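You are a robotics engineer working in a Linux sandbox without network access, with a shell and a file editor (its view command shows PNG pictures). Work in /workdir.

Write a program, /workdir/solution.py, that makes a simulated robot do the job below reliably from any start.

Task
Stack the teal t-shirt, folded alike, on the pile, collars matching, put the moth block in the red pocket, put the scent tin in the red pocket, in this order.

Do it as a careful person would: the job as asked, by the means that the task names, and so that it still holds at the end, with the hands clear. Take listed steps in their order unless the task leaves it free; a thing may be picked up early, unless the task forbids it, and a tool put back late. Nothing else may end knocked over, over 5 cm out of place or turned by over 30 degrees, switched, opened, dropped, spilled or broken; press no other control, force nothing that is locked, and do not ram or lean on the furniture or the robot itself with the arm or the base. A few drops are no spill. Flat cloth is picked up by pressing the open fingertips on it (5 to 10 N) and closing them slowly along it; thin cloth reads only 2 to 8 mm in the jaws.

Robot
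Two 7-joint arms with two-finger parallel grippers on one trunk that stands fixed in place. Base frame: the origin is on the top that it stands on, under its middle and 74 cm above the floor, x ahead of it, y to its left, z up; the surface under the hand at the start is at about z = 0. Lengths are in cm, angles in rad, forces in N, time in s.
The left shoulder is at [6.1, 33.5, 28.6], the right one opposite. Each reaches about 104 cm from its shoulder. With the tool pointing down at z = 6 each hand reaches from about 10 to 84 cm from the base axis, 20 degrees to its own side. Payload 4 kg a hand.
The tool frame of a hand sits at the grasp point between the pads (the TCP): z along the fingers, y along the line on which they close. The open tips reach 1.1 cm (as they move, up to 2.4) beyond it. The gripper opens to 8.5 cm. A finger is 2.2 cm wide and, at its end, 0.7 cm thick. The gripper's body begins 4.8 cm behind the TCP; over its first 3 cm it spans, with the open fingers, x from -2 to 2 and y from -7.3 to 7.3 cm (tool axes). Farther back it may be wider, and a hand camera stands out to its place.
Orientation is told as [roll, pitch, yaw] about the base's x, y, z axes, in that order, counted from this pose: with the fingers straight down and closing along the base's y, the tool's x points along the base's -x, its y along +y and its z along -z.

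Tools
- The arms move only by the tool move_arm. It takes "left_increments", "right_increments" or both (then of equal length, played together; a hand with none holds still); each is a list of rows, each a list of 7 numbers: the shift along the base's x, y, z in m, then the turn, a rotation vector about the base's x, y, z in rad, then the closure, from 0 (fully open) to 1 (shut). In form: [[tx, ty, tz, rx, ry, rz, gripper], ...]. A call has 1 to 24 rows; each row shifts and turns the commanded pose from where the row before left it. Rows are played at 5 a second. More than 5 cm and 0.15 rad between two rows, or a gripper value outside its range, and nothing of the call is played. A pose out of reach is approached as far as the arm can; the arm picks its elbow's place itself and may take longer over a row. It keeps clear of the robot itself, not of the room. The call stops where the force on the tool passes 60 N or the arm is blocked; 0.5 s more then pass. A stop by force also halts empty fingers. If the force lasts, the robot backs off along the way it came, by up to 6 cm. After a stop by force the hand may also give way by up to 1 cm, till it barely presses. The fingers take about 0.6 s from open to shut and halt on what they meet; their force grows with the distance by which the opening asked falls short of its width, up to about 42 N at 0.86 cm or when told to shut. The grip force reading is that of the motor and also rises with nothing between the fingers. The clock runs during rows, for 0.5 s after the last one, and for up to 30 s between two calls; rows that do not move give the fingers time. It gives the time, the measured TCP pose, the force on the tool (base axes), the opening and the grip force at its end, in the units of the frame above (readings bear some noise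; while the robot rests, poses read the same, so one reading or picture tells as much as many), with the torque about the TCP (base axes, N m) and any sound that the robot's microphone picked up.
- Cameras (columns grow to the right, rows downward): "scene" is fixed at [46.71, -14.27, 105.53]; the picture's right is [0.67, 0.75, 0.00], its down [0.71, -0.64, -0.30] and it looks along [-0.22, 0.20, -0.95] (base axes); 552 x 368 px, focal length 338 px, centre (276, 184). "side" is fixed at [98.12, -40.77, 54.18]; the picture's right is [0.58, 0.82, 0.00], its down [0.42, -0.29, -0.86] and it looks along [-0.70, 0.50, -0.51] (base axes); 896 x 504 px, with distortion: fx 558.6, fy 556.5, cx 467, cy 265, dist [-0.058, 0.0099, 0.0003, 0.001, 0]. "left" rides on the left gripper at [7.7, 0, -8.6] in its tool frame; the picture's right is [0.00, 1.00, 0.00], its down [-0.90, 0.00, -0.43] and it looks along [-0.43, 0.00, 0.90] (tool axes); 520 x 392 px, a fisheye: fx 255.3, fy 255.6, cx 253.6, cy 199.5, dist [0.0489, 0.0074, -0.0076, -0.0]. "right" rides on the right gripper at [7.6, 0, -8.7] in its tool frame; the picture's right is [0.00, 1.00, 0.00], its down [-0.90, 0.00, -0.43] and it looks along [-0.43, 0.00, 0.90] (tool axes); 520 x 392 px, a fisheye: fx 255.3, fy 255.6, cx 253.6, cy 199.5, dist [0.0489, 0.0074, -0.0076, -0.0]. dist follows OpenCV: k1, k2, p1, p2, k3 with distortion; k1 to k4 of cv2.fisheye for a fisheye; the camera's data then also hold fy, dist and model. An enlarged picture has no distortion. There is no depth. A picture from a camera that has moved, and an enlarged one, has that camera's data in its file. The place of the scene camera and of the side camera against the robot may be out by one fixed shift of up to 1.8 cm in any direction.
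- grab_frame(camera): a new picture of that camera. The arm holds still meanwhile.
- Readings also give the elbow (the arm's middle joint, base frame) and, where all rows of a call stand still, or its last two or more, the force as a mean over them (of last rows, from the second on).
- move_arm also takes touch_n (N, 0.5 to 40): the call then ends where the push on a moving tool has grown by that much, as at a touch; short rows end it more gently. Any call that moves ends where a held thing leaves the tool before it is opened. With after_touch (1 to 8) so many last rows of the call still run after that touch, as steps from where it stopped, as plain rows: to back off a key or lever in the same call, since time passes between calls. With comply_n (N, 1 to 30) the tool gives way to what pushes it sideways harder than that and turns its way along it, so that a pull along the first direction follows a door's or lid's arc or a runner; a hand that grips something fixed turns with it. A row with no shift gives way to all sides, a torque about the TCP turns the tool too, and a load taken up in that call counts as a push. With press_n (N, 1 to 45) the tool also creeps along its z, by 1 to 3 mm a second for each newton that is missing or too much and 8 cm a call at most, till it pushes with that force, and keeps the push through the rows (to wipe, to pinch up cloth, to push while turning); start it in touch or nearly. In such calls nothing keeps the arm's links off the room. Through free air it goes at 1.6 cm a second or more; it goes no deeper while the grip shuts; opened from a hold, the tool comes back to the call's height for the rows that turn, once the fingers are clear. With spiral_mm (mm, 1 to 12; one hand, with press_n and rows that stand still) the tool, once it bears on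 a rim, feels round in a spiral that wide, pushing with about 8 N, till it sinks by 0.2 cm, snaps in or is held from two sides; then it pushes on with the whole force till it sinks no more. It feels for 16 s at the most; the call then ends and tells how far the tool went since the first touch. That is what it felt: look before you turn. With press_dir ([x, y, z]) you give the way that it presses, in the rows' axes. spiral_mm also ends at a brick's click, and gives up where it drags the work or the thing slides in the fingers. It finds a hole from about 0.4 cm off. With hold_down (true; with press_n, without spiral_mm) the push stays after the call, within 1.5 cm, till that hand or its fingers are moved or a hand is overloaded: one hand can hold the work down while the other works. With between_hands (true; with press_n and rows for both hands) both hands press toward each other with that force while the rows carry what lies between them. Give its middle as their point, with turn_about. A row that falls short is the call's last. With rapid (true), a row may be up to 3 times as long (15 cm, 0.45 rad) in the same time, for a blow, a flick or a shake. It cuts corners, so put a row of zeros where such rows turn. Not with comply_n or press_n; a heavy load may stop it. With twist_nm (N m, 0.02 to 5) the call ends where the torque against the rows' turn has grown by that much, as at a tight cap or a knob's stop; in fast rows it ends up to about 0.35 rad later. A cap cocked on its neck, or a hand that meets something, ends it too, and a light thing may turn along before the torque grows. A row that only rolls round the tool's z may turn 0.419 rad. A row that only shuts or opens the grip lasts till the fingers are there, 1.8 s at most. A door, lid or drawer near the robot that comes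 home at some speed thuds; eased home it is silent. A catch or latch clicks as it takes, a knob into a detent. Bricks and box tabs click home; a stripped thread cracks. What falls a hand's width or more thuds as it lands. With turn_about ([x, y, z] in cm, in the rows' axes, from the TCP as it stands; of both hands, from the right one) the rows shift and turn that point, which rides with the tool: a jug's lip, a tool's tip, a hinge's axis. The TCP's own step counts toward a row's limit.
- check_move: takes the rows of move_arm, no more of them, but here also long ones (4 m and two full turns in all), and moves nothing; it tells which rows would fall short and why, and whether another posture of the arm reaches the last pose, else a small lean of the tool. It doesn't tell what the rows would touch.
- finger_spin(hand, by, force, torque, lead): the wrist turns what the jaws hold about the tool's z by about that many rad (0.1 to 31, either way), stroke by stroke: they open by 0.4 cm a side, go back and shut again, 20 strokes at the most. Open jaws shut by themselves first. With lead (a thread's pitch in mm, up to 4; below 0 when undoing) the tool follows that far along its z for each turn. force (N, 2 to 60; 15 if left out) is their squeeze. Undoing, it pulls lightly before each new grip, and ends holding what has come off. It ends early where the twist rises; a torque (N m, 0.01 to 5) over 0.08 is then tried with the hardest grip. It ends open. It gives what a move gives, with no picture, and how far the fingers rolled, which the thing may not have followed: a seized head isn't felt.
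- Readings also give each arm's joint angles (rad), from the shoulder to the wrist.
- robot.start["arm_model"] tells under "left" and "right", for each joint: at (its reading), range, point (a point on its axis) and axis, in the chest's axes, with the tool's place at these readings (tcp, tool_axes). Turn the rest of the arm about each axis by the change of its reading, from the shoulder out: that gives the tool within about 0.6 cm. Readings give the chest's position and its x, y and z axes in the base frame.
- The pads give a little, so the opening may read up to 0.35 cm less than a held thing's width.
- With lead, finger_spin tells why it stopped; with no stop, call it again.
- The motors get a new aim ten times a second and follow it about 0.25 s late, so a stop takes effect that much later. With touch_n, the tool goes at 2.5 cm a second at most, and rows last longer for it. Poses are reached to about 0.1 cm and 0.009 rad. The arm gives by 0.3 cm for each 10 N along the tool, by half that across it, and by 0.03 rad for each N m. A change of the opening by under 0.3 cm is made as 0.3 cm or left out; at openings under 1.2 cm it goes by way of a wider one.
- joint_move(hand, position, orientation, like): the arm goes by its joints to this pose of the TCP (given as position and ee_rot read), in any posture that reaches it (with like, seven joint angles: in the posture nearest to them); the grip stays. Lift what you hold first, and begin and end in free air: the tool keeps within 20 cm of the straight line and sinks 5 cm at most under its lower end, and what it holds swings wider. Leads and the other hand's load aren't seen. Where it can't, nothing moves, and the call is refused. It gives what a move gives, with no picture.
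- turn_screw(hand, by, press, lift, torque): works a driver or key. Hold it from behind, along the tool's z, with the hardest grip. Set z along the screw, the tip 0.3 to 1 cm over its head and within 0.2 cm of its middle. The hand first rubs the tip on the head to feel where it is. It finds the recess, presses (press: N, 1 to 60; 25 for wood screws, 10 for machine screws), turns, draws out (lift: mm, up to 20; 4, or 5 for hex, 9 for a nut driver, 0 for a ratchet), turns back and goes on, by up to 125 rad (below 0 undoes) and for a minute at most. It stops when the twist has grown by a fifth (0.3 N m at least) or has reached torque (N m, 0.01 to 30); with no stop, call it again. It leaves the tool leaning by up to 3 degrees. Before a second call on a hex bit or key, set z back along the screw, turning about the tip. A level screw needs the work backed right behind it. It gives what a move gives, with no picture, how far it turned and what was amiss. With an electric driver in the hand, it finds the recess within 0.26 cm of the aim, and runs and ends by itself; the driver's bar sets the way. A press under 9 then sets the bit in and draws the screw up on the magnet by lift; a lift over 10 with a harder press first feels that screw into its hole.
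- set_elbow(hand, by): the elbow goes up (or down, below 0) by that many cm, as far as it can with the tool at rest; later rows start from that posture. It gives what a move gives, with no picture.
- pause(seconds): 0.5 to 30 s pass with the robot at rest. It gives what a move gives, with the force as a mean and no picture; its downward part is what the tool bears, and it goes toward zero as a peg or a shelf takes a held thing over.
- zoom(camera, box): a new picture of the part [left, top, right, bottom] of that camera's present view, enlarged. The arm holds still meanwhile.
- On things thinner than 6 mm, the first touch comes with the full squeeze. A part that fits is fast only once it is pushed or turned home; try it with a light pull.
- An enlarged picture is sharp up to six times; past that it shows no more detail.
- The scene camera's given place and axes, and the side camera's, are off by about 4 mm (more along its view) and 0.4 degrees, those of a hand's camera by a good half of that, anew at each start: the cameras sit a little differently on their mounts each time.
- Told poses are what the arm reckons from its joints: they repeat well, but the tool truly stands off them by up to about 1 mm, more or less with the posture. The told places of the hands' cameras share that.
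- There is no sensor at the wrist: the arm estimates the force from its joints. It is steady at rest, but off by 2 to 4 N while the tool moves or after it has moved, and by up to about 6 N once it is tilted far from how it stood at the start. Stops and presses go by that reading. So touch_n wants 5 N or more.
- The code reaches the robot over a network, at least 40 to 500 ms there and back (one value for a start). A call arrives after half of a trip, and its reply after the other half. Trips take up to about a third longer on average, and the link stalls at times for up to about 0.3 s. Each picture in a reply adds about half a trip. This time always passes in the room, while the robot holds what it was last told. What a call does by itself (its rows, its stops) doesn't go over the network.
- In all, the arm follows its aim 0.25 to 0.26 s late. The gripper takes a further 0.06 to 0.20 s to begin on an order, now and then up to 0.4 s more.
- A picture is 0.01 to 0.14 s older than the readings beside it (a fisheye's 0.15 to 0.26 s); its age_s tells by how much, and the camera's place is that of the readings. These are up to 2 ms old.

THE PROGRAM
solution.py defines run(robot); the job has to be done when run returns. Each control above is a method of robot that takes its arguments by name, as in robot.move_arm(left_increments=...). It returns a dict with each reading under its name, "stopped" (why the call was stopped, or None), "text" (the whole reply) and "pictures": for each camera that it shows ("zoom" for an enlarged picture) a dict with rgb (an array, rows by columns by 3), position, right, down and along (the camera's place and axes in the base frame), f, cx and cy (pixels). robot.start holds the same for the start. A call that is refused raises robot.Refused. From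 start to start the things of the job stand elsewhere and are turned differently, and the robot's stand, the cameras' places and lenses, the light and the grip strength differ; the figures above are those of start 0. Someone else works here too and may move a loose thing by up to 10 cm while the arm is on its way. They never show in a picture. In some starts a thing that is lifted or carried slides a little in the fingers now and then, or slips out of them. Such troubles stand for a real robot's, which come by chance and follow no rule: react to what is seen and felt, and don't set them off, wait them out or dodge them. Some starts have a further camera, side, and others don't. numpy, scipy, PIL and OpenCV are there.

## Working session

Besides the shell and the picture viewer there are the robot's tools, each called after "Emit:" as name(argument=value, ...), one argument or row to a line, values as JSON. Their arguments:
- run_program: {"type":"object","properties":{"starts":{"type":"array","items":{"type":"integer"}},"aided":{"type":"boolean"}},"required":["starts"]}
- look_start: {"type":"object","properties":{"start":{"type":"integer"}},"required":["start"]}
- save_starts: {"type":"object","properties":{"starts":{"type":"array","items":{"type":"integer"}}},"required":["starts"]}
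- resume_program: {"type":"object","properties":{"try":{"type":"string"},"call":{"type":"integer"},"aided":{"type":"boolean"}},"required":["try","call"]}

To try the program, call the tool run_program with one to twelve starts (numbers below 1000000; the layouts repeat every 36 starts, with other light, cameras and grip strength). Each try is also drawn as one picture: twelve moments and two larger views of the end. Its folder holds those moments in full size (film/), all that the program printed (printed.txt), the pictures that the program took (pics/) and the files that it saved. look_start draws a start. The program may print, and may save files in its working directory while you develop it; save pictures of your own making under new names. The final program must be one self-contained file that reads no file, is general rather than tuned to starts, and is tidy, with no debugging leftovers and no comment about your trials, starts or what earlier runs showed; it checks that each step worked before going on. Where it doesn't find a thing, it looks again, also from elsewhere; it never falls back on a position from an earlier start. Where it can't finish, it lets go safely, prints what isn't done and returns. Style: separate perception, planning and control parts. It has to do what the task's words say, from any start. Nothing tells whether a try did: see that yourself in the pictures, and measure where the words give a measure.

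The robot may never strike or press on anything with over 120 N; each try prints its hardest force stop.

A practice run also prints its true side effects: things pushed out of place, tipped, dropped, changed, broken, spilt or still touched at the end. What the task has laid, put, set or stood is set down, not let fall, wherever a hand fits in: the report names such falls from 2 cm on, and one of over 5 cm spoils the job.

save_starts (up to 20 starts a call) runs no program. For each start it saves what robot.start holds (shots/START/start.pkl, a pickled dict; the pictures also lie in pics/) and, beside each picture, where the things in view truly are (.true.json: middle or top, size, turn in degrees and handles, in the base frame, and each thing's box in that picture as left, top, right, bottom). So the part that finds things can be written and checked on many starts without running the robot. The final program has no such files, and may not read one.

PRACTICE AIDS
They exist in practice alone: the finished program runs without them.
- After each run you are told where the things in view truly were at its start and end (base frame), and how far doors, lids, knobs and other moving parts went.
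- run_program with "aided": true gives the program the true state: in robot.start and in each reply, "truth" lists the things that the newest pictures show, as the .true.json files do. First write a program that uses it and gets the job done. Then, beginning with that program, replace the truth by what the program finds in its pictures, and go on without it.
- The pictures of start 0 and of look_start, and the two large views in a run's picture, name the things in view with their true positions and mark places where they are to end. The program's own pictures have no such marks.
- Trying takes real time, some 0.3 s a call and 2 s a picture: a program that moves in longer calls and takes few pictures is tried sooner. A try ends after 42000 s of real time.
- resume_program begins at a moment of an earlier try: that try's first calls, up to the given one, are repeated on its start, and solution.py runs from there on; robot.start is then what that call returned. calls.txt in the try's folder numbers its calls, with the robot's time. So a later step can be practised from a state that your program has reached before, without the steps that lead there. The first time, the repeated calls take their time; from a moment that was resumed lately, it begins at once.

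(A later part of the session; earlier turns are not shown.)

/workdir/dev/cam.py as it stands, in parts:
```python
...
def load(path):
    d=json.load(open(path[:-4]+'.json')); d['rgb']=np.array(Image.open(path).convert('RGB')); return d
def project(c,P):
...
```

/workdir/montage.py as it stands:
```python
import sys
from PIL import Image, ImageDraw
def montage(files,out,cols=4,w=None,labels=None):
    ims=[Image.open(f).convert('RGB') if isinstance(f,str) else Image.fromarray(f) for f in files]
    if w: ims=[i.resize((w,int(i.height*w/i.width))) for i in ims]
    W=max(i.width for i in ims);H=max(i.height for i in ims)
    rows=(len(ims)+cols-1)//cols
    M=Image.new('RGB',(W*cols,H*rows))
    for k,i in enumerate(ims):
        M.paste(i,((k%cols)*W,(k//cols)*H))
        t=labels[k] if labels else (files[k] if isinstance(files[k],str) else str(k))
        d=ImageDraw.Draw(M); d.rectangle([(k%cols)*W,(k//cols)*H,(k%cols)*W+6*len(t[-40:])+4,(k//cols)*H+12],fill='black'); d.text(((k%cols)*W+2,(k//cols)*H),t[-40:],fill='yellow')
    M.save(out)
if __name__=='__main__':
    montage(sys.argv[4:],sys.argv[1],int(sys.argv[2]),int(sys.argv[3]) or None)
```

View /workdir/tmp/m.png

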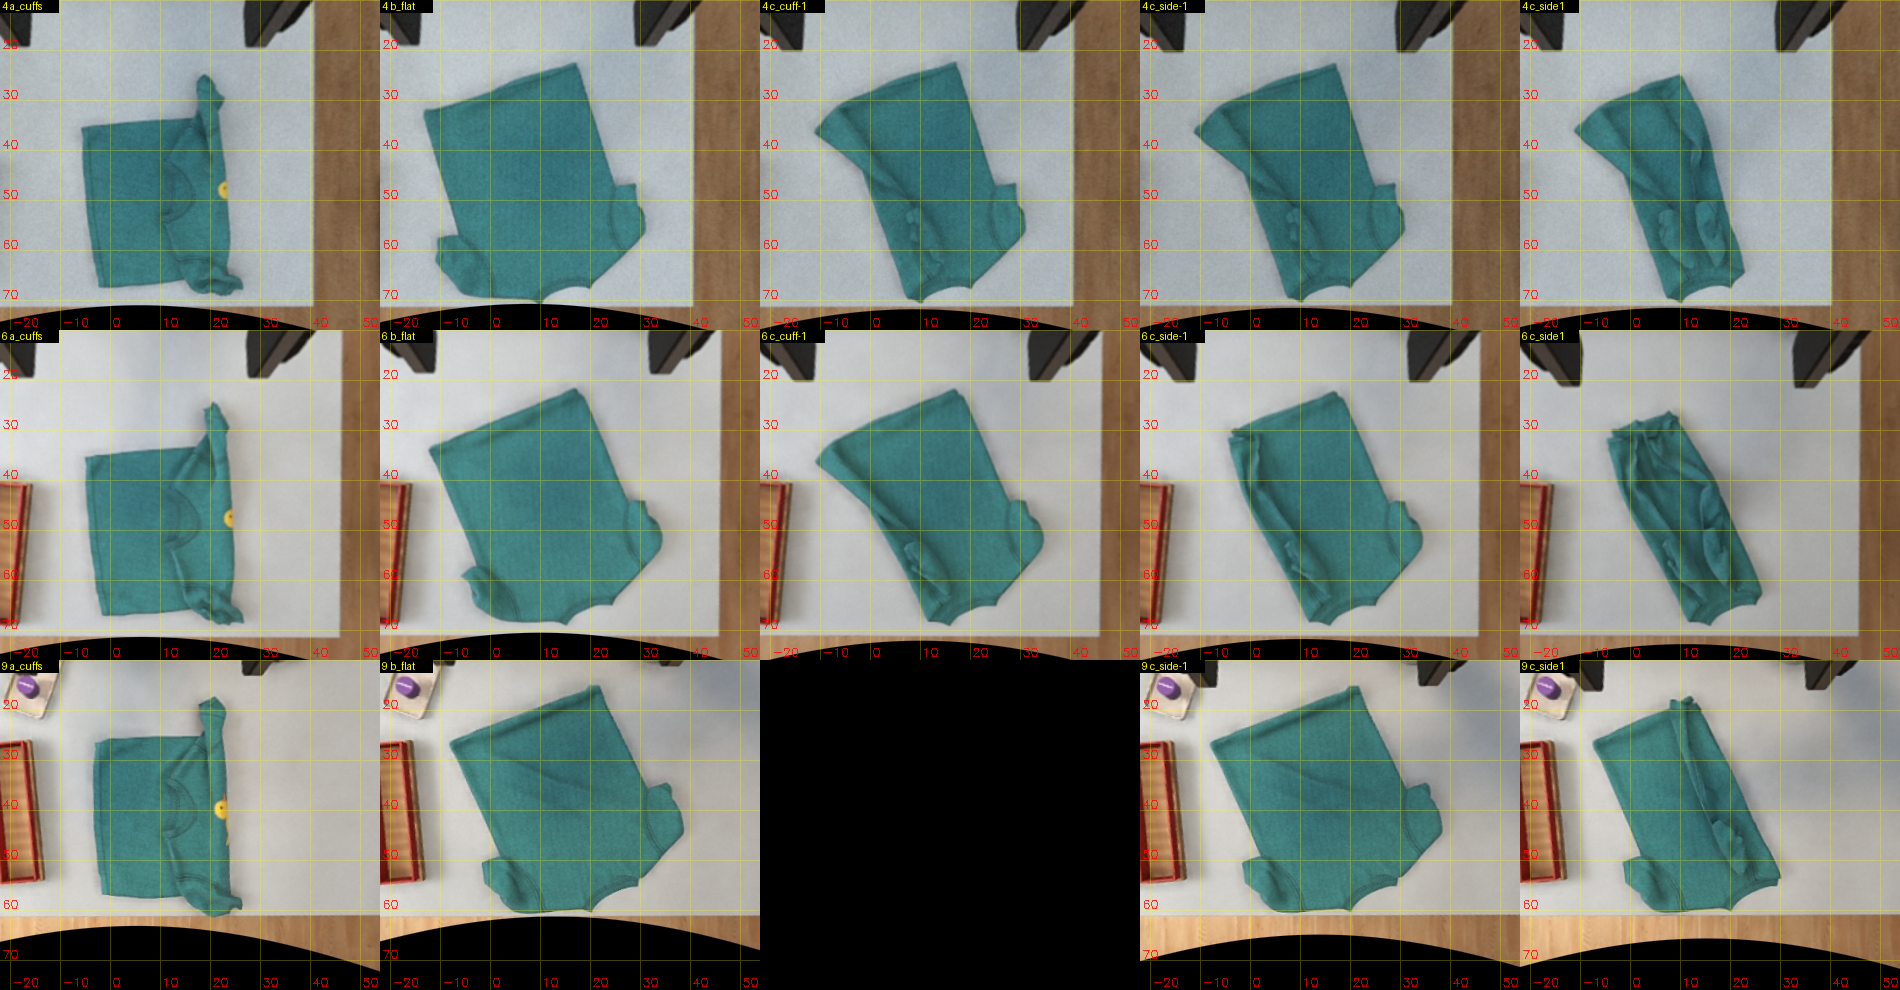

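```bash
cd /workdir && python3 - <<'E'
import re
for s in (9,0,8):
    L=open(f'runs/004_start{s}/printed.txt').read().split('\n')
    print('start',s)
    n=0
    for i,l in enumerate(L):
        if re.match(r'\[ *\d+s #',l):
            n+=1
            if n>(22 if s!=0 else 16): break
            f=lambda x:re.sub(r'F \[.*?\] ','',x.strip()).replace(', ',' ')
            print(l.split('] ')[1].split(' real')[0].ljust(20),f(L[i+1]),'|',f(L[i+2]), L[i+3][:200] if '!' in L[i+3] else '')
E
cat dev/kin.py
```

```text
start 9
joint                l [44.3 31.5 33.2] w 8.53 q [1.0 0.3 1.4 1.5 -0.3 1.5 -2.8] | r [42.0 -28.1 30.0] w 8.53 q [0.1 -0.1 -0.1 1.9 0.1 1.0 -0.2] 
joint                l [30.9 39.0 35.0] w 8.53 q [-0.1 -0.3 0.1 1.9 -0.0 1.4 0.2] | r [42.0 -28.0 30.0] w 8.53 q [0.1 -0.1 -0.1 1.9 0.1 1.0 -0.2] 
cuffs above rows 17  l [44.3 43.4 20.0] w 4.03 q [-0.1 0.3 0.2 1.8 -0.1 1.1 1.5] | r [25.5 34.9 20.1] w 4.03 q [1.3 1.2 -0.6 0.0 0.6 1.9 -0.0]       ! right hand out of reach, approached as far as the arm can: row 14 (row 14: joint 4 at its end (1 is at the shoulder); short by 0.5 cm and 0.017 rad)
cuffs down rows 4    l [44.2 43.6 0.8] w 4.03 q [-0.2 0.6 0.1 2.0 -0.1 0.5 1.6] | r [25.6 35.2 0.9] w 4.03 q [1.2 1.3 -0.6 0.6 0.6 1.3 -0.2] 
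cuffs pinch rows 7   l [44.1 43.5 0.5] w 0.83 q [-0.2 0.7 0.1 2.0 -0.1 0.5 1.6] | r [25.8 35.5 0.5] w 0.32 q [1.2 1.3 -0.6 0.6 0.6 1.3 -0.2] 
lift rows 17         l [58.7 -12.2 35.7] w 0.58 q [0.7 0.7 -0.1 0.6 0.1 1.5 0.8] | r [16.9 -12.2 35.5] w 0.32 q [0.4 -0.2 -0.5 1.8 -0.1 1.6 -0.0] 
lay1 rows 10         l [57.4 21.2 3.1] w 0.5 q [0.2 0.8 -0.1 1.6 0.1 0.8 1.3] | r [18.9 21.1 2.9] w 0.32 q [1.0 0.7 -0.4 1.8 0.5 0.3 -0.9] 
release rows 3       l [59.3 21.3 10.0] w 7.06 q [0.2 0.7 -0.1 1.4 0.1 1.0 1.3] | r [17.9 21.0 10.0] w 6.98 q [1.0 0.6 -0.5 1.8 0.5 0.5 -0.8] 
look rows 5          l [33.0 6.0 40.0] w 8.53 q [2.0 0.4 1.7 1.4 -0.3 1.7 -0.4] | r [42.1 -27.9 30.0] w 8.53 q [-0.0 -0.1 -0.2 1.9 0.0 1.0 -0.2] 
hem above rows 10    l [28.5 -0.5 8.0] w 3.49 q [1.7 0.8 1.2 2.0 -0.9 1.0 -0.1] | r [54.4 0.1 8.1] w 3.49 q [0.4 0.9 -0.3 1.2 0.3 1.1 -0.7] 
hem down rows 2      l [28.6 -0.6 0.6] w 3.49 q [1.7 0.9 1.1 2.0 -1.1 0.9 0.0] | r [54.4 0.2 0.7] w 3.49 q [0.5 1.0 -0.3 1.3 0.3 0.9 -0.8] 
hem pinch rows 7     l [28.6 0.8 0.3] w 0.36 q [1.6 0.9 1.1 2.1 -1.1 0.9 0.1] | r [54.6 1.6 0.3] w 0.36 q [0.5 1.0 -0.3 1.3 0.3 0.9 -0.8] 
lift2 rows 16        l [56.6 38.8 44.7] w 0.32 q [2.5 -0.6 1.9 0.8 0.7 2.0 0.9] | r [68.2 14.3 44.6] w 0.36 q [0.6 0.7 -0.1 0.6 0.1 1.1 -1.8] 
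lay2 rows 15         l [18.5 19.7 2.7] w 0.32 q [3.1 -1.1 1.7 2.5 1.1 1.1 -1.1] | r [26.8 -5.3 1.1] w 0.36 q [0.9 0.6 -0.1 2.2 0.1 0.4 -2.2]       ! left hand out of reach, approached as far as the arm can: row 15 (row 15: joint 1 at its end (1 is at the shoulder); short by 3.9 cm and 0.052 rad)
release rows 5       l [18.3 19.5 2.7] w 1.66 q [3.1 -1.2 1.6 2.5 1.1 1.3 -1.2] | r [26.3 -5.6 1.0] w 1.66 q [0.9 0.6 -0.1 2.2 0.1 0.4 -2.2]       ! left hand out of reach, approached as far as the arm can: row 1 (row 1: joint 1, 4 at its end (1 is at the shoulder); short by 0.5 cm and 0.0 rad)
look rows 4          l [31.0 13.5 40.0] w 8.53 q [2.5 -0.5 1.1 1.6 0.6 1.8 -1.4] | r [42.0 -28.1 30.0] w 8.53 q [0.3 -0.1 0.1 1.9 0.1 1.0 -0.2] 
side-1 above rows 10 l [49.6 4.7 24.3] w 4.64 q [3.1 -0.9 1.7 1.3 0.9 1.6 -1.5] | r [29.9 -8.4 21.4] w 4.21 q [0.6 0.2 -0.3 1.9 0.1 1.0 -0.6]       ! left hand out of reach, approached as far as the arm can: row 6 (row 6: joint 1 at its end (1 is at the shoulder); short by 2.4 cm and 0.017 rad)
side-1 down rows 5   l [50.7 4.2 18.9] w 4.03 q [3.1 -1.1 1.6 1.4 1.1 1.6 -1.6] | r [29.1 -7.2 13.1] w 3.53 q [0.7 0.3 -0.2 2.1 0.1 0.8 -0.7]       ! left hand out of reach, approached as far as the arm can: row 2 (row 2: joint 1 at its end (1 is at the shoulder); short by 4.1 cm and 0.017 rad)
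side-1 pinch rows 7  l [50.1 5.8 18.2] w 0.0 q [3.0 -1.1 1.6 1.5 1.1 1.6 -1.6] | r [28.5 -5.7 12.9] w 0.0 q [0.7 0.3 -0.3 2.0 0.2 0.8 -0.7] 
fold rows 6          l [48.7 9.4 19.3] w 0.0 q [2.9 -1.0 1.6 1.5 1.0 1.6 -1.6] | r [25.2 2.8 13.9] w 0.0 q [0.9 0.4 -0.3 1.9 0.1 0.9 -0.9] 
release rows 8       l [46.9 14.0 8.9] w 4.97 q [2.8 -1.2 1.6 1.8 1.2 1.4 -1.7] | r [23.4 7.4 9.0] w 5.04 q [1.0 0.6 -0.3 1.8 0.2 0.8 -1.0] 
look rows 5          l [34.9 13.6 40.0] w 8.5 q [2.7 -0.7 1.1 1.5 0.7 1.9 -1.5] | r [42.0 -27.8 29.9] w 8.53 q [0.3 -0.1 0.1 1.9 0.1 1.0 -0.2] 
start 0
joint                l [46.7 43.6 28.6] w 8.51 q [0.2 0.3 0.7 1.5 -0.2 1.4 -2.7] | r [42.0 -28.1 30.0] w 8.51 q [-0.0 -0.1 -0.2 1.9 0.0 1.0 -0.2] 
joint                l [38.9 45.5 35.0] w 8.51 q [-0.1 -0.0 0.3 1.7 -0.1 1.4 0.4] | r [42.0 -28.0 30.0] w 8.51 q [-0.0 -0.1 -0.2 1.9 0.0 1.0 -0.2] 
cuffs above rows 18  l [52.9 48.3 7.9] w 4.0 q [-0.3 0.7 0.1 1.6 -0.1 0.8 1.7] | r [32.8 44.1 8.1] w 4.0 q [1.5 1.4 1.7 0.5 -1.7 1.4 0.3] 
cuffs down rows 2    l [52.9 48.4 0.9] w 4.0 q [-0.3 0.8 0.1 1.7 -0.1 0.7 1.7] | r [32.9 43.9 1.3] w 4.0 q [1.5 1.5 1.7 0.6 -1.8 1.4 0.4] 
cuffs pinch rows 7   l [52.9 48.5 0.4] w 0.81 q [-0.3 0.8 0.1 1.7 -0.1 0.7 1.7] | r [33.4 44.3 0.6] w 0.3 q [1.5 1.5 1.7 0.6 -1.7 1.3 0.3] 
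lift rows 16         l [66.6 -6.1 35.6] w 0.52 q [0.5 0.8 -0.2 0.6 0.2 1.4 1.0] | r [25.0 -5.8 35.4] w 0.3 q [2.3 0.4 1.8 1.6 -0.4 1.6 0.6] 
lay1 rows 10         l [65.4 27.7 3.0] w 0.52 q [-0.0 0.9 -0.2 1.3 0.2 1.0 1.4] | r [26.8 27.4 3.0] w 0.3 q [1.7 1.0 1.0 1.6 -1.3 1.0 0.7] 
release rows 3       l [67.4 27.8 10.1] w 6.99 q [-0.0 0.9 -0.2 1.1 0.2 1.2 1.4] | r [25.7 27.5 10.0] w 7.07 q [1.8 0.9 1.1 1.5 -1.2 1.1 0.6] 
look rows 6          l [41.0 12.4 39.9] w 8.51 q [1.6 0.3 1.5 1.4 -0.3 1.6 -0.2] | r [42.1 -27.9 29.9] w 8.51 q [1.8 0.4 2.1 2.0 -0.5 1.1 0.5] 
hem above rows 12    l [37.6 5.3 25.3] w 4.25 q [1.6 0.5 1.4 1.7 -0.5 1.4 -0.2] | r [59.4 -2.1 22.2] w 4.29 q [0.9 0.9 1.1 1.0 -0.7 1.5 -0.1]       ! left hand out of reach, approached as far as the arm can: row 7 (row 7: the arm would meet the other arm; short by 0.9 cm and 0.0 rad)
hem down rows 6      l [37.6 5.4 25.3] w 3.03 q [1.6 0.5 1.4 1.7 -0.5 1.4 -0.2] | r [60.3 -0.8 18.6] w 2.96 q [0.7 0.8 0.4 1.0 -0.3 1.4 -0.3]       ! left hand out of reach, approached as far as the arm can: row 1 (row 1: the arm would meet the other arm; short by 4.1 cm and 0.0 rad)
hem pinch rows 7     l [37.6 6.6 24.2] w 0.0 q [1.6 0.5 1.4 1.7 -0.5 1.3 -0.2] | r [60.3 0.4 16.8] w 0.0 q [0.7 0.9 0.4 0.9 -0.3 1.3 -0.3] 
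lift2 rows 16        l [65.1 45.3 45.0] w 0.0 q [0.1 0.6 0.9 0.6 -0.6 1.8 1.6] | r [75.7 23.2 45.0] w 0.0 q [0.8 0.8 0.5 0.6 -0.6 0.8 -1.6] 
lay2 rows 15         l [24.0 24.9 0.9] w 0.0 q [1.0 0.6 0.8 2.5 -0.8 0.5 1.6] | r [34.2 3.8 1.0] w 0.0 q [1.2 0.8 0.5 1.8 -0.5 0.7 -1.6] 
release rows 5       l [22.2 24.1 8.0] w 5.03 q [1.3 0.4 1.1 2.4 -0.5 0.8 1.3] | r [32.3 2.8 7.9] w 5.03 q [1.3 0.6 0.6 1.8 -0.4 0.8 -1.7] 
look rows 4          l [39.9 22.1 39.9] w 8.51 q [1.7 0.4 1.9 1.5 -0.4 1.6 0.2] | r [41.9 -27.9 30.0] w 8.51 q [1.1 -0.2 0.8 2.0 0.2 1.0 -0.4] 
start 8
joint                l [45.6 6.5 34.8] w 8.51 q [0.4 0.4 -0.3 1.1 0.1 1.6 2.5] | r [42.0 -28.0 30.0] w 8.51 q [0.0 -0.1 -0.2 1.9 0.1 1.0 -0.2] 
joint                l [38.7 27.3 35.0] w 8.51 q [0.2 -0.1 0.0 1.7 0.0 1.3 -0.2] | r [42.0 -28.0 30.0] w 8.51 q [0.0 -0.1 -0.2 1.9 0.1 1.0 -0.2] 
cuffs above rows 15  l [52.7 30.6 8.0] w 3.95 q [-0.0 0.6 -0.1 1.7 0.1 0.8 1.2] | r [32.8 25.2 8.0] w 3.95 q [1.1 1.0 -0.1 1.0 0.1 1.2 -2.5] 
cuffs down rows 2    l [52.5 30.4 0.9] w 3.95 q [-0.0 0.7 -0.1 1.8 0.1 0.6 1.1] | r [32.8 25.1 0.9] w 3.95 q [1.1 1.1 -0.1 1.0 0.1 1.1 -2.5] 
cuffs pinch rows 7   l [52.5 30.4 0.5] w 0.65 q [-0.0 0.8 -0.1 1.8 0.1 0.6 1.1] | r [33.1 25.3 0.3] w 0.34 q [1.1 1.1 -0.1 1.0 0.1 1.0 -2.5] 
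lift rows 14         l [66.6 -12.2 35.6] w 0.61 q [0.6 0.8 -0.2 0.6 0.2 1.3 0.9] | r [24.9 -12.3 35.6] w 0.34 q [0.8 -0.1 -0.0 1.7 -0.0 1.5 -2.4] 
lay1 rows 10         l [65.4 21.1 3.0] w 0.61 q [0.1 0.9 -0.2 1.2 0.2 1.0 1.2] | r [26.9 21.1 3.0] w 0.3 q [1.0 0.8 -0.2 1.7 -0.1 0.3 -2.5] 
release rows 3       l [67.4 21.2 9.9] w 7.03 q [0.1 0.9 -0.2 1.0 0.2 1.2 1.3] | r [25.8 21.1 9.9] w 6.99 q [1.0 0.6 -0.1 1.7 -0.2 0.5 -2.6] 
look rows 5          l [41.0 6.0 40.1] w 8.51 q [1.6 0.4 1.4 1.3 -0.4 1.7 -0.3] | r [42.0 -28.0 30.1] w 8.47 q [0.2 -0.1 0.0 1.9 0.1 1.0 -0.2] 
hem above rows 11    l [37.1 -3.6 8.0] w 4.03 q [0.8 0.6 -0.1 1.7 0.1 0.8 -1.0] | r [65.4 -0.7 8.0] w 3.99 q [0.5 1.1 -0.1 0.7 0.1 1.3 -0.4] 
hem down rows 2      l [37.0 -3.6 0.7] w 4.03 q [0.8 0.8 -0.1 1.7 0.1 0.6 -1.0] | r [65.2 -0.7 0.7] w 3.99 q [0.5 1.1 -0.1 0.8 0.1 1.2 -0.4] 
hem pinch rows 7     l [37.0 -1.9 0.2] w 0.34 q [0.8 0.8 -0.1 1.8 0.1 0.6 -1.0] | r [65.2 0.8 0.3] w 0.34 q [0.5 1.2 -0.1 0.8 0.1 1.2 -0.4] 
lift2 rows 17        l [69.4 30.5 44.6] w 0.34 q [-0.0 0.6 -0.1 0.6 0.1 1.6 1.2] | r [77.9 2.6 44.5] w 0.34 q [0.5 0.7 0.2 0.6 -0.1 1.1 -1.7] 
lay2 rows 15         l [25.7 16.4 1.0] w 0.34 q [0.6 0.5 -0.1 2.5 0.2 0.2 0.3] | r [34.2 -10.6 1.1] w 0.3 q [0.7 0.6 0.1 2.1 -0.1 0.4 -1.8] 
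release rows 5       l [23.7 15.8 8.0] w 5.02 q [0.6 0.3 -0.2 2.4 0.1 0.5 0.4] | r [32.3 -11.2 8.0] w 5.02 q [0.8 0.4 0.1 2.2 -0.1 0.6 -1.8] 
look rows 5          l [41.2 7.9 40.0] w 8.51 q [0.9 0.2 0.3 1.3 -0.0 1.6 -0.6] | r [42.0 -28.0 29.9] w 8.47 q [0.3 -0.1 0.1 1.9 0.1 1.0 -0.2] 
side-1 above rows 10 l [61.9 -5.2 8.0] w 4.03 q [0.7 1.1 0.4 0.7 -0.3 1.4 -0.8] | r [34.3 -11.5 8.1] w 3.99 q [0.5 0.4 -0.2 2.1 0.1 0.6 -0.4] 
side-1 down rows 2   l [62.1 -5.2 0.7] w 4.03 q [0.7 1.2 0.3 0.8 -0.3 1.2 -0.8] | r [34.4 -11.4 0.7] w 3.99 q [0.6 0.6 -0.1 2.1 0.2 0.4 -0.5] 
side-1 pinch rows 7  l [61.7 -3.9 0.3] w 0.65 q [0.7 1.1 0.3 0.9 -0.3 1.2 -0.7] | r [33.9 -9.8 0.3] w 0.3 q [0.6 0.6 -0.1 2.1 0.1 0.4 -0.5] 
fold rows 7          l [57.3 9.3 0.9] w 0.65 q [0.6 0.9 0.3 1.4 -0.3 0.9 -0.5] | r [31.4 -2.1 1.1] w 0.3 q [0.8 0.6 -0.1 2.0 0.1 0.5 -0.7] 
release rows 7       l [55.8 14.0 9.0] w 5.05 q [0.5 0.7 0.3 1.5 -0.3 1.0 -0.5] | r [29.8 2.6 9.0] w 4.98 q [0.9 0.5 -0.1 1.8 0.1 0.8 -0.7] 
look rows 4          l [41.9 8.5 39.9] w 8.51 q [0.9 0.2 0.3 1.3 0.0 1.6 -0.6] | r [42.0 -28.0 30.0] w 8.51 q [0.4 -0.1 0.2 1.9 0.1 1.0 -0.2] 
import numpy as np, pickle
from scipy.spatial.transform import Rotation as Rot
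R0=np.diag([-1.,1,-1])
def rot(roll=0,pitch=0,yaw=0): return Rot.from_euler('xyz',[roll,pitch,yaw])
def rodr(a,t):
    K=np.array([[0,-a[2],a[1]],[a[2],0,-a[0]],[-a[1],a[0],0]]); return np.eye(3)+np.sin(t)*K+(1-np.cos(t))*K@K
class Arm:
    def __init__(s,start,h):
        m=start['arm_model'][h]; s.at=np.array(m['at']); s.rng=np.array(m['range']); s.pt=np.array(m['point'])+start['chest position']; s.ax=np.array(m['axis']); s.ax/=np.linalg.norm(s.ax,axis=1)[:,None]
        s.tcp=np.array(m['tcp'])+start['chest position']; s.R=np.array(m['tool_axes']).T
    def fk(s,q):
        R=np.eye(3); t=np.zeros(3); P=[];A=[]
        for i in range(7):
            P.append(R@s.pt[i]+t); A.append(R@s.ax[i])
            Ri=rodr(s.ax[i],q[i]-s.at[i]); t=R@(s.pt[i]-Ri@s.pt[i])+t; R=R@Ri
        return R@s.tcp+t,R@s.R,np.array(P),np.array(A)
    def ik(s,p,o,q,it=60):
        Rt=o.as_matrix()@R0; q=np.array(q,float)
        for k in range(it):
            x,R,P,A=s.fk(q)
            e=np.r_[(p-x)/30,Rot.from_matrix(Rt@R.T).as_rotvec()]
            if np.linalg.norm(e)<1e-3: break
            J=np.vstack([np.cross(A,x-P).T/30,A.T]); w=np.ones(7)
            for _ in range(3):
                Jw=J*w; dq=w*(Jw.T@np.linalg.solve(Jw@Jw.T+1e-3*np.eye(6),e))
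                dq*=min(1,0.3/np.abs(dq).max())
                bad=((q+dq<s.rng[:,0])|(q+dq>s.rng[:,1]))&(w>0)
                if not bad.any(): break
                w[bad]=0
            q=np.clip(q+dq,s.rng[:,0],s.rng[:,1])
        return q,np.linalg.norm(e[:3])*30,np.linalg.norm(e[3:])
if __name__=='__main__':
    st=pickle.load(open('shots/6/start.pkl','rb'))
    L=Arm(st,'left');R=Arm(st,'right')
    for nm,a,p,o in [('L',L,[47.9,35.4,2],rot(0,0,-.9)),('L',L,[47.9,35.4,2],rot(0,0,-2.5)),('R',R,[31.6,23,2],rot(0,0,.65)),('L',L,[45,35,55],rot(0,-.7,0)),('R',R,[45,-10,55],rot(0,-.7,0)),('R',R,[45,0,55],rot(0,0,0)),('L',L,[45,45,55],rot(0,0,0)),('L',L,[55,45,55],rot(0,0,0)),('L',L,[25,40,3],rot(0,0,0)),('L',L,[25,40,3],rot(0,0.5,0))]:
        q,ep,er=a.ik(np.array(p,float),o,a.at); print(nm,p,o.as_euler('xyz').round(2),q.round(2),round(ep,2),round(er,3))
```

```bash
cd /workdir && python3 montage.py tmp/m.png 5 380 $(for n in $(seq 0 19); do ls shots/$n/pics/*right.png; done) && python3 - <<'E'
import json,glob
T={}
for f in glob.glob('/workdir/shots/0/pics/*.true.json'):
    for t in json.load(open(f))['things']: T[t['name']]=t
for k,t in T.items(): print({a:b for a,b in t.items() if a not in('box',)})
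import numpy as np
for n in range(20):
    T={}
    for f in glob.glob(f'/workdir/shots/{n}/pics/*.true.json'):
        for t in json.load(open(f))['things']: T[t['name']]=t
    o=T.get('folded orange t-shirt'); p=T.get('red pocket'); b=T.get('folded blue t-shirt')
    if o and p:
        u=np.array([np.cos(np.radians(p['yaw'])),np.sin(np.radians(p['yaw']))]); v=np.array([-u[1],u[0]]); d=np.array(o['centre'][:2])-p['top'][:2]
        print(n,o['size'],o['yaw'],p['yaw'],p.get('size'),round(d@u,1),round(d@v,1), b and b['yaw'], b and np.round(np.array(b['centre'])-o['centre'],1))
E
```

```text
{'name': 'teal t-shirt', 'centre': [43.9, 45.5, 3.2], 'corners': [[31.2, 44.7, 0.8], [36.6, 37.5, 0.2], [55.5, 49.2, 0.4], [51.9, 53.5, 0.4]], 'top_z': 11.1, 'own_corners': [[45.9, 53.2, 0.1], [44.4, 46.1, 0.1], [32.9, 43.9, 0.1], [52.9, 48.4, 0.1]], 'lies_open': 0.2, 'neck': [39.1, 38.3, 0.5]}
{'name': 'moth block', 'centre': [25.6, -16.8, 1.5], 'size': [3.0, 5.0, 2.2], 'yaw': -180.0, 'tilt': 0, 'foot_top_z': [0.4, 2.6]}
{'name': 'red pocket', 'top': [51.9, -8.9, 0.6], 'size': [6.0, 26.0], 'yaw': 91.0}
{'name': 'scent tin', 'centre': [25.6, -7.8, 1.6], 'size': [3.6, 3.6, 2.4], 'yaw': -180.0, 'tilt': 0, 'foot_top_z': [0.4, 2.8]}
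{'name': 'long dish', 'centre': [25.6, -12.3, 0.6], 'size': [8.5, 19.0, 1.2], 'yaw': -180.0, 'tilt': 0, 'foot_top_z': [0.0, 1.2]}
{'name': 'linen tray', 'centre': [52.1, -20.4, 1.6], 'size': [31.0, 28.0, 3.2], 'yaw': 91.0, 'tilt': 0, 'foot_top_z': [0.0, 3.2]}
{'name': 'folded orange t-shirt', 'centre': [52.2, -24.1, 3.7], 'size': [18.9, 22.9, 2.1], 'yaw': 92.0, 'tilt': 0, 'foot_top_z': [2.7, 4.8]}
{'name': 'folded blue t-shirt', 'centre': [51.9, -23.7, 1.6], 'size': [18.9, 22.9, 2.1], 'yaw': 90.0, 'tilt': 0, 'foot_top_z': [0.4, 2.8]}
0 [18.9, 22.9, 2.1] 92.0 91.0 [6.0, 26.0] -15.2 -0.0 90.0 [-0.3  0.4 -2.1]
1 [18.9, 22.9, 2.1] 76.0 76.0 [6.0, 26.0] -15.3 0.1 75.0 [ 0.1  0.9 -2.1]
2 [18.9, 22.9, 2.1] 81.0 81.0 [6.0, 26.0] -15.3 0.0 80.0 [-0.1  1.2 -2.1]
5 [18.9, 22.9, 2.1] 92.0 91.0 [6.0, 26.0] -15.3 -0.1 91.0 [-0.3  0.4 -2.1]
6 [18.9, 22.9, 2.1] 85.0 85.0 [6.0, 26.0] -15.3 -0.0 84.0 [-0.1  0.9 -2.1]
7 [18.9, 22.9, 2.1] 98.0 97.0 [6.0, 26.0] -15.3 -0.1 96.0 [-0.5  0.  -2.1]
8 [18.9, 22.9, 2.1] 94.0 93.0 [6.0, 26.0] -15.2 -0.1 93.0 [-0.4  0.2 -2.1]
9 [18.9, 22.9, 2.1] 96.0 95.0 [6.0, 26.0] -15.3 -0.1 95.0 [-0.4  0.1 -2.1]
10 [18.9, 22.9, 2.1] 96.0 96.0 [6.0, 26.0] -15.3 -0.0 None None
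11 [18.9, 22.9, 2.1] 92.0 92.0 [6.0, 26.0] -15.2 0.0 91.0 [-0.4  0.3 -2.1]
12 [18.9, 22.9, 2.1] 94.0 93.0 [6.0, 26.0] -15.2 -0.0 92.0 [-0.4  0.2 -2.1]
13 [18.9, 22.9, 2.1] 111.0 110.0 [6.0, 26.0] -15.3 -0.2 110.0 [-0.4  0.4 -2.1]
14 [18.9, 22.9, 2.1] 82.0 82.0 [6.0, 26.0] -15.2 -0.0 81.0 [-0.1  1.1 -2.1]
15 [18.9, 22.9, 2.1] 84.0 84.0 [6.0, 26.0] -15.3 0.0 83.0 [-0.1  1.  -2.1]
16 [18.9, 22.9, 2.1] 101.0 100.0 [6.0, 26.0] -15.2 -0.1 100.0 [-0.4 -0.1 -2.1]
17 [18.9, 22.9, 2.1] 77.0 77.0 [6.0, 26.0] -15.3 0.1 76.0 [ 0.   0.9 -2.1]
18 [18.9, 22.9, 2.1] 109.0 109.0 [6.0, 26.0] -15.2 0.1 108.0 [-0.4  0.2 -2.1]
19 [18.9, 22.9, 2.1] 93.0 92.0 [6.0, 26.0] -15.2 -0.1 91.0 [-0.5  0.3 -2.1]
```

View /workdir/tmp/m.png

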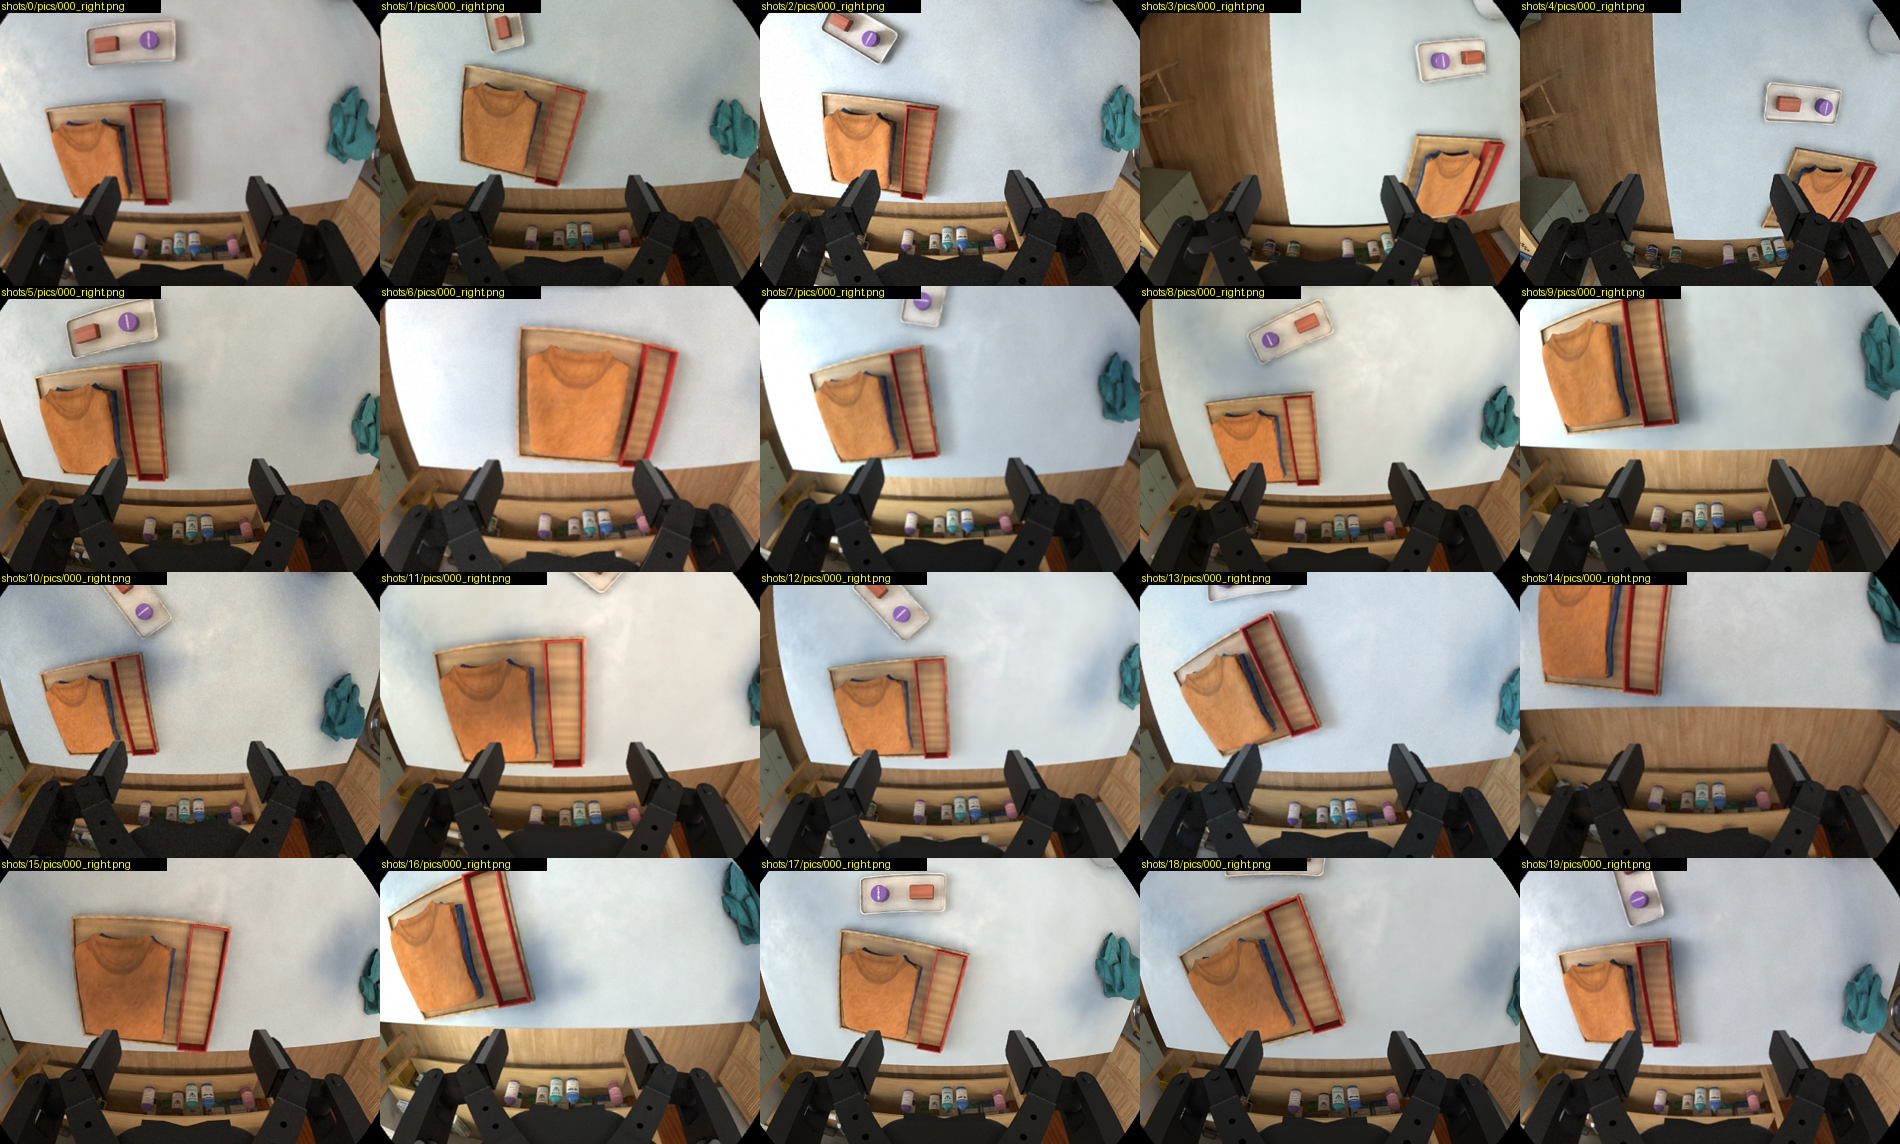

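```bash
cd /workdir && cat dev/cam.py && cat runs/004_start8/pics/005_left.json && cat > dev/data.py <<'E'
import re,ast,json,glob,os,numpy as np
from PIL import Image
def pic(f):
    c=json.load(open(f[:-4]+'.json')); c['rgb']=np.array(Image.open(f).convert('RGB')); return c
def snaps(run):
    """(file, truth) of the snaps of a run-004 style try"""
    L=[(m[1],ast.literal_eval(m[2])) for m in re.findall(r'snap #(\d+) (\w+) (\{.*\})',open(run+'/printed.txt').read())]
    F=[f for f in sorted(glob.glob(run+'/pics/*.png')) if not os.path.basename(f).startswith('000')]
    return [(f,t) for f,(c,t) in zip(F,L) if c in f]
def truth(n):
    T={}
    for f in glob.glob(f'/workdir/shots/{n}/pics/*.true.json'):
        for t in json.load(open(f))['things']: T[t['name']]=t
    return T
E
python3 - <<'E'
import sys; sys.path[:0]=['/workdir','/workdir/dev']
from data import *; import lib,cv2; from montage import montage
ims=[]
for s in (8,11,4,3,6,18,0,9):
    S=[x for x in snaps(f'runs/004_start{s}') if 'left' in x[0]]
    for k in (0,2):
        f,t=S[k]; c=pic(f); P=np.array(t['own_corners']+[t['neck']])[:,:2]; m=P.mean(0) if k else (P[2]+P[3])/2
        R=30 if k else 17; px=460/(2*R)
        X,Y=np.meshgrid(m[0]+np.arange(-R,R,1/px),m[1]+np.arange(-R,R,1/px),indexing='ij')
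        uv=lib.project(c,np.stack([X,Y,np.full_like(X,.3)],-1)).astype(np.float32)
        im=cv2.remap(c['rgb'],uv[...,0]-.5,uv[...,1]-.5,cv2.INTER_CUBIC)
        for p in P: cv2.circle(im,tuple(((p-m+R)*px)[::-1].astype(int).tolist()),3,(255,0,0),-1)
        ims.append(im)
montage(ims[0::2]+ims[1::2],'tmp/m.png',4)
E
```

```text
import numpy as np, cv2, json
from PIL import Image
def load(path):
    d=json.load(open(path[:-4]+'.json')); d['rgb']=np.array(Image.open(path).convert('RGB')); return d
def project(c,P):
    P=np.asarray(P,float)-c['position']; x=P@np.array(c['right']); y=P@np.array(c['down']); z=P@np.array(c['along'])
    m=c.get('model'); fy=c.get('fy',c['f'])
    if m=='fisheye':
        r=np.hypot(x,y)+1e-9; t=np.arctan2(r,z); k=c['dist']; td=t*(1+k[0]*t**2+k[1]*t**4+k[2]*t**6+k[3]*t**8); u=x/r*td; v=y/r*td
        u=np.where(t>1.35,1e4,u)
    else:
        u=x/z; v=y/z
        if m=='radial':
            k1,k2,p1,p2,k3=c['dist']; r2=u*u+v*v; s=1+k1*r2+k2*r2**2+k3*r2**3
            u,v=u*s+2*p1*u*v+p2*(r2+2*u*u),v*s+p1*(r2+2*v*v)+2*p2*u*v
        u=np.where(z<=0,1e4,u)
    return np.stack([c['f']*u+c['cx'],fy*v+c['cy']],-1)
def ortho(c,z=0,x0=-10,x1=80,y0=-80,y1=80,s=5):
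    X,Y=np.meshgrid(np.arange(x0,x1,1/s),np.arange(y0,y1,1/s),indexing='ij')
    uv=project(c,np.stack([X,Y,np.full_like(X,z)],-1)).astype(np.float32)
    return cv2.remap(c['rgb'],uv[...,0]-.5,uv[...,1]-.5,cv2.INTER_LINEAR)
def grid(im,x0=-10,y0=-80,s=5,step=10):
    im=im.copy(); H,W=im.shape[:2]; o=im.copy()
    for x in range(int(np.ceil(x0/step))*step,int(x0+H/s),step):
        r=int((x-x0)*s); cv2.line(o,(0,r),(W,r),(255,255,0),1); cv2.putText(im,str(x),(2,r-2),0,.4,(255,0,0),1)
    for y in range(int(np.ceil(y0/step))*step,int(y0+W/s),step):
        r=int((y-y0)*s); cv2.line(o,(r,0),(r,H),(255,255,0),1); cv2.putText(im,str(y),(r+2,H-4),0,.4,(255,0,0),1)
    return cv2.addWeighted(im,.75,o,.25,0)
{"position": [44.53, 27.19, 47.21], "right": [-0.0024, -1.0, -0.0056], "down": [-0.956, 0.0007, 0.2933], "along": [-0.2934, 0.0062, -0.956], "f": 255.3, "cx": 253.6, "cy": 199.5, "fy": 255.6, "dist": [0.0489, 0.0074, -0.0076, -0.0], "model": "fisheye", "age_s": 0.201}
```

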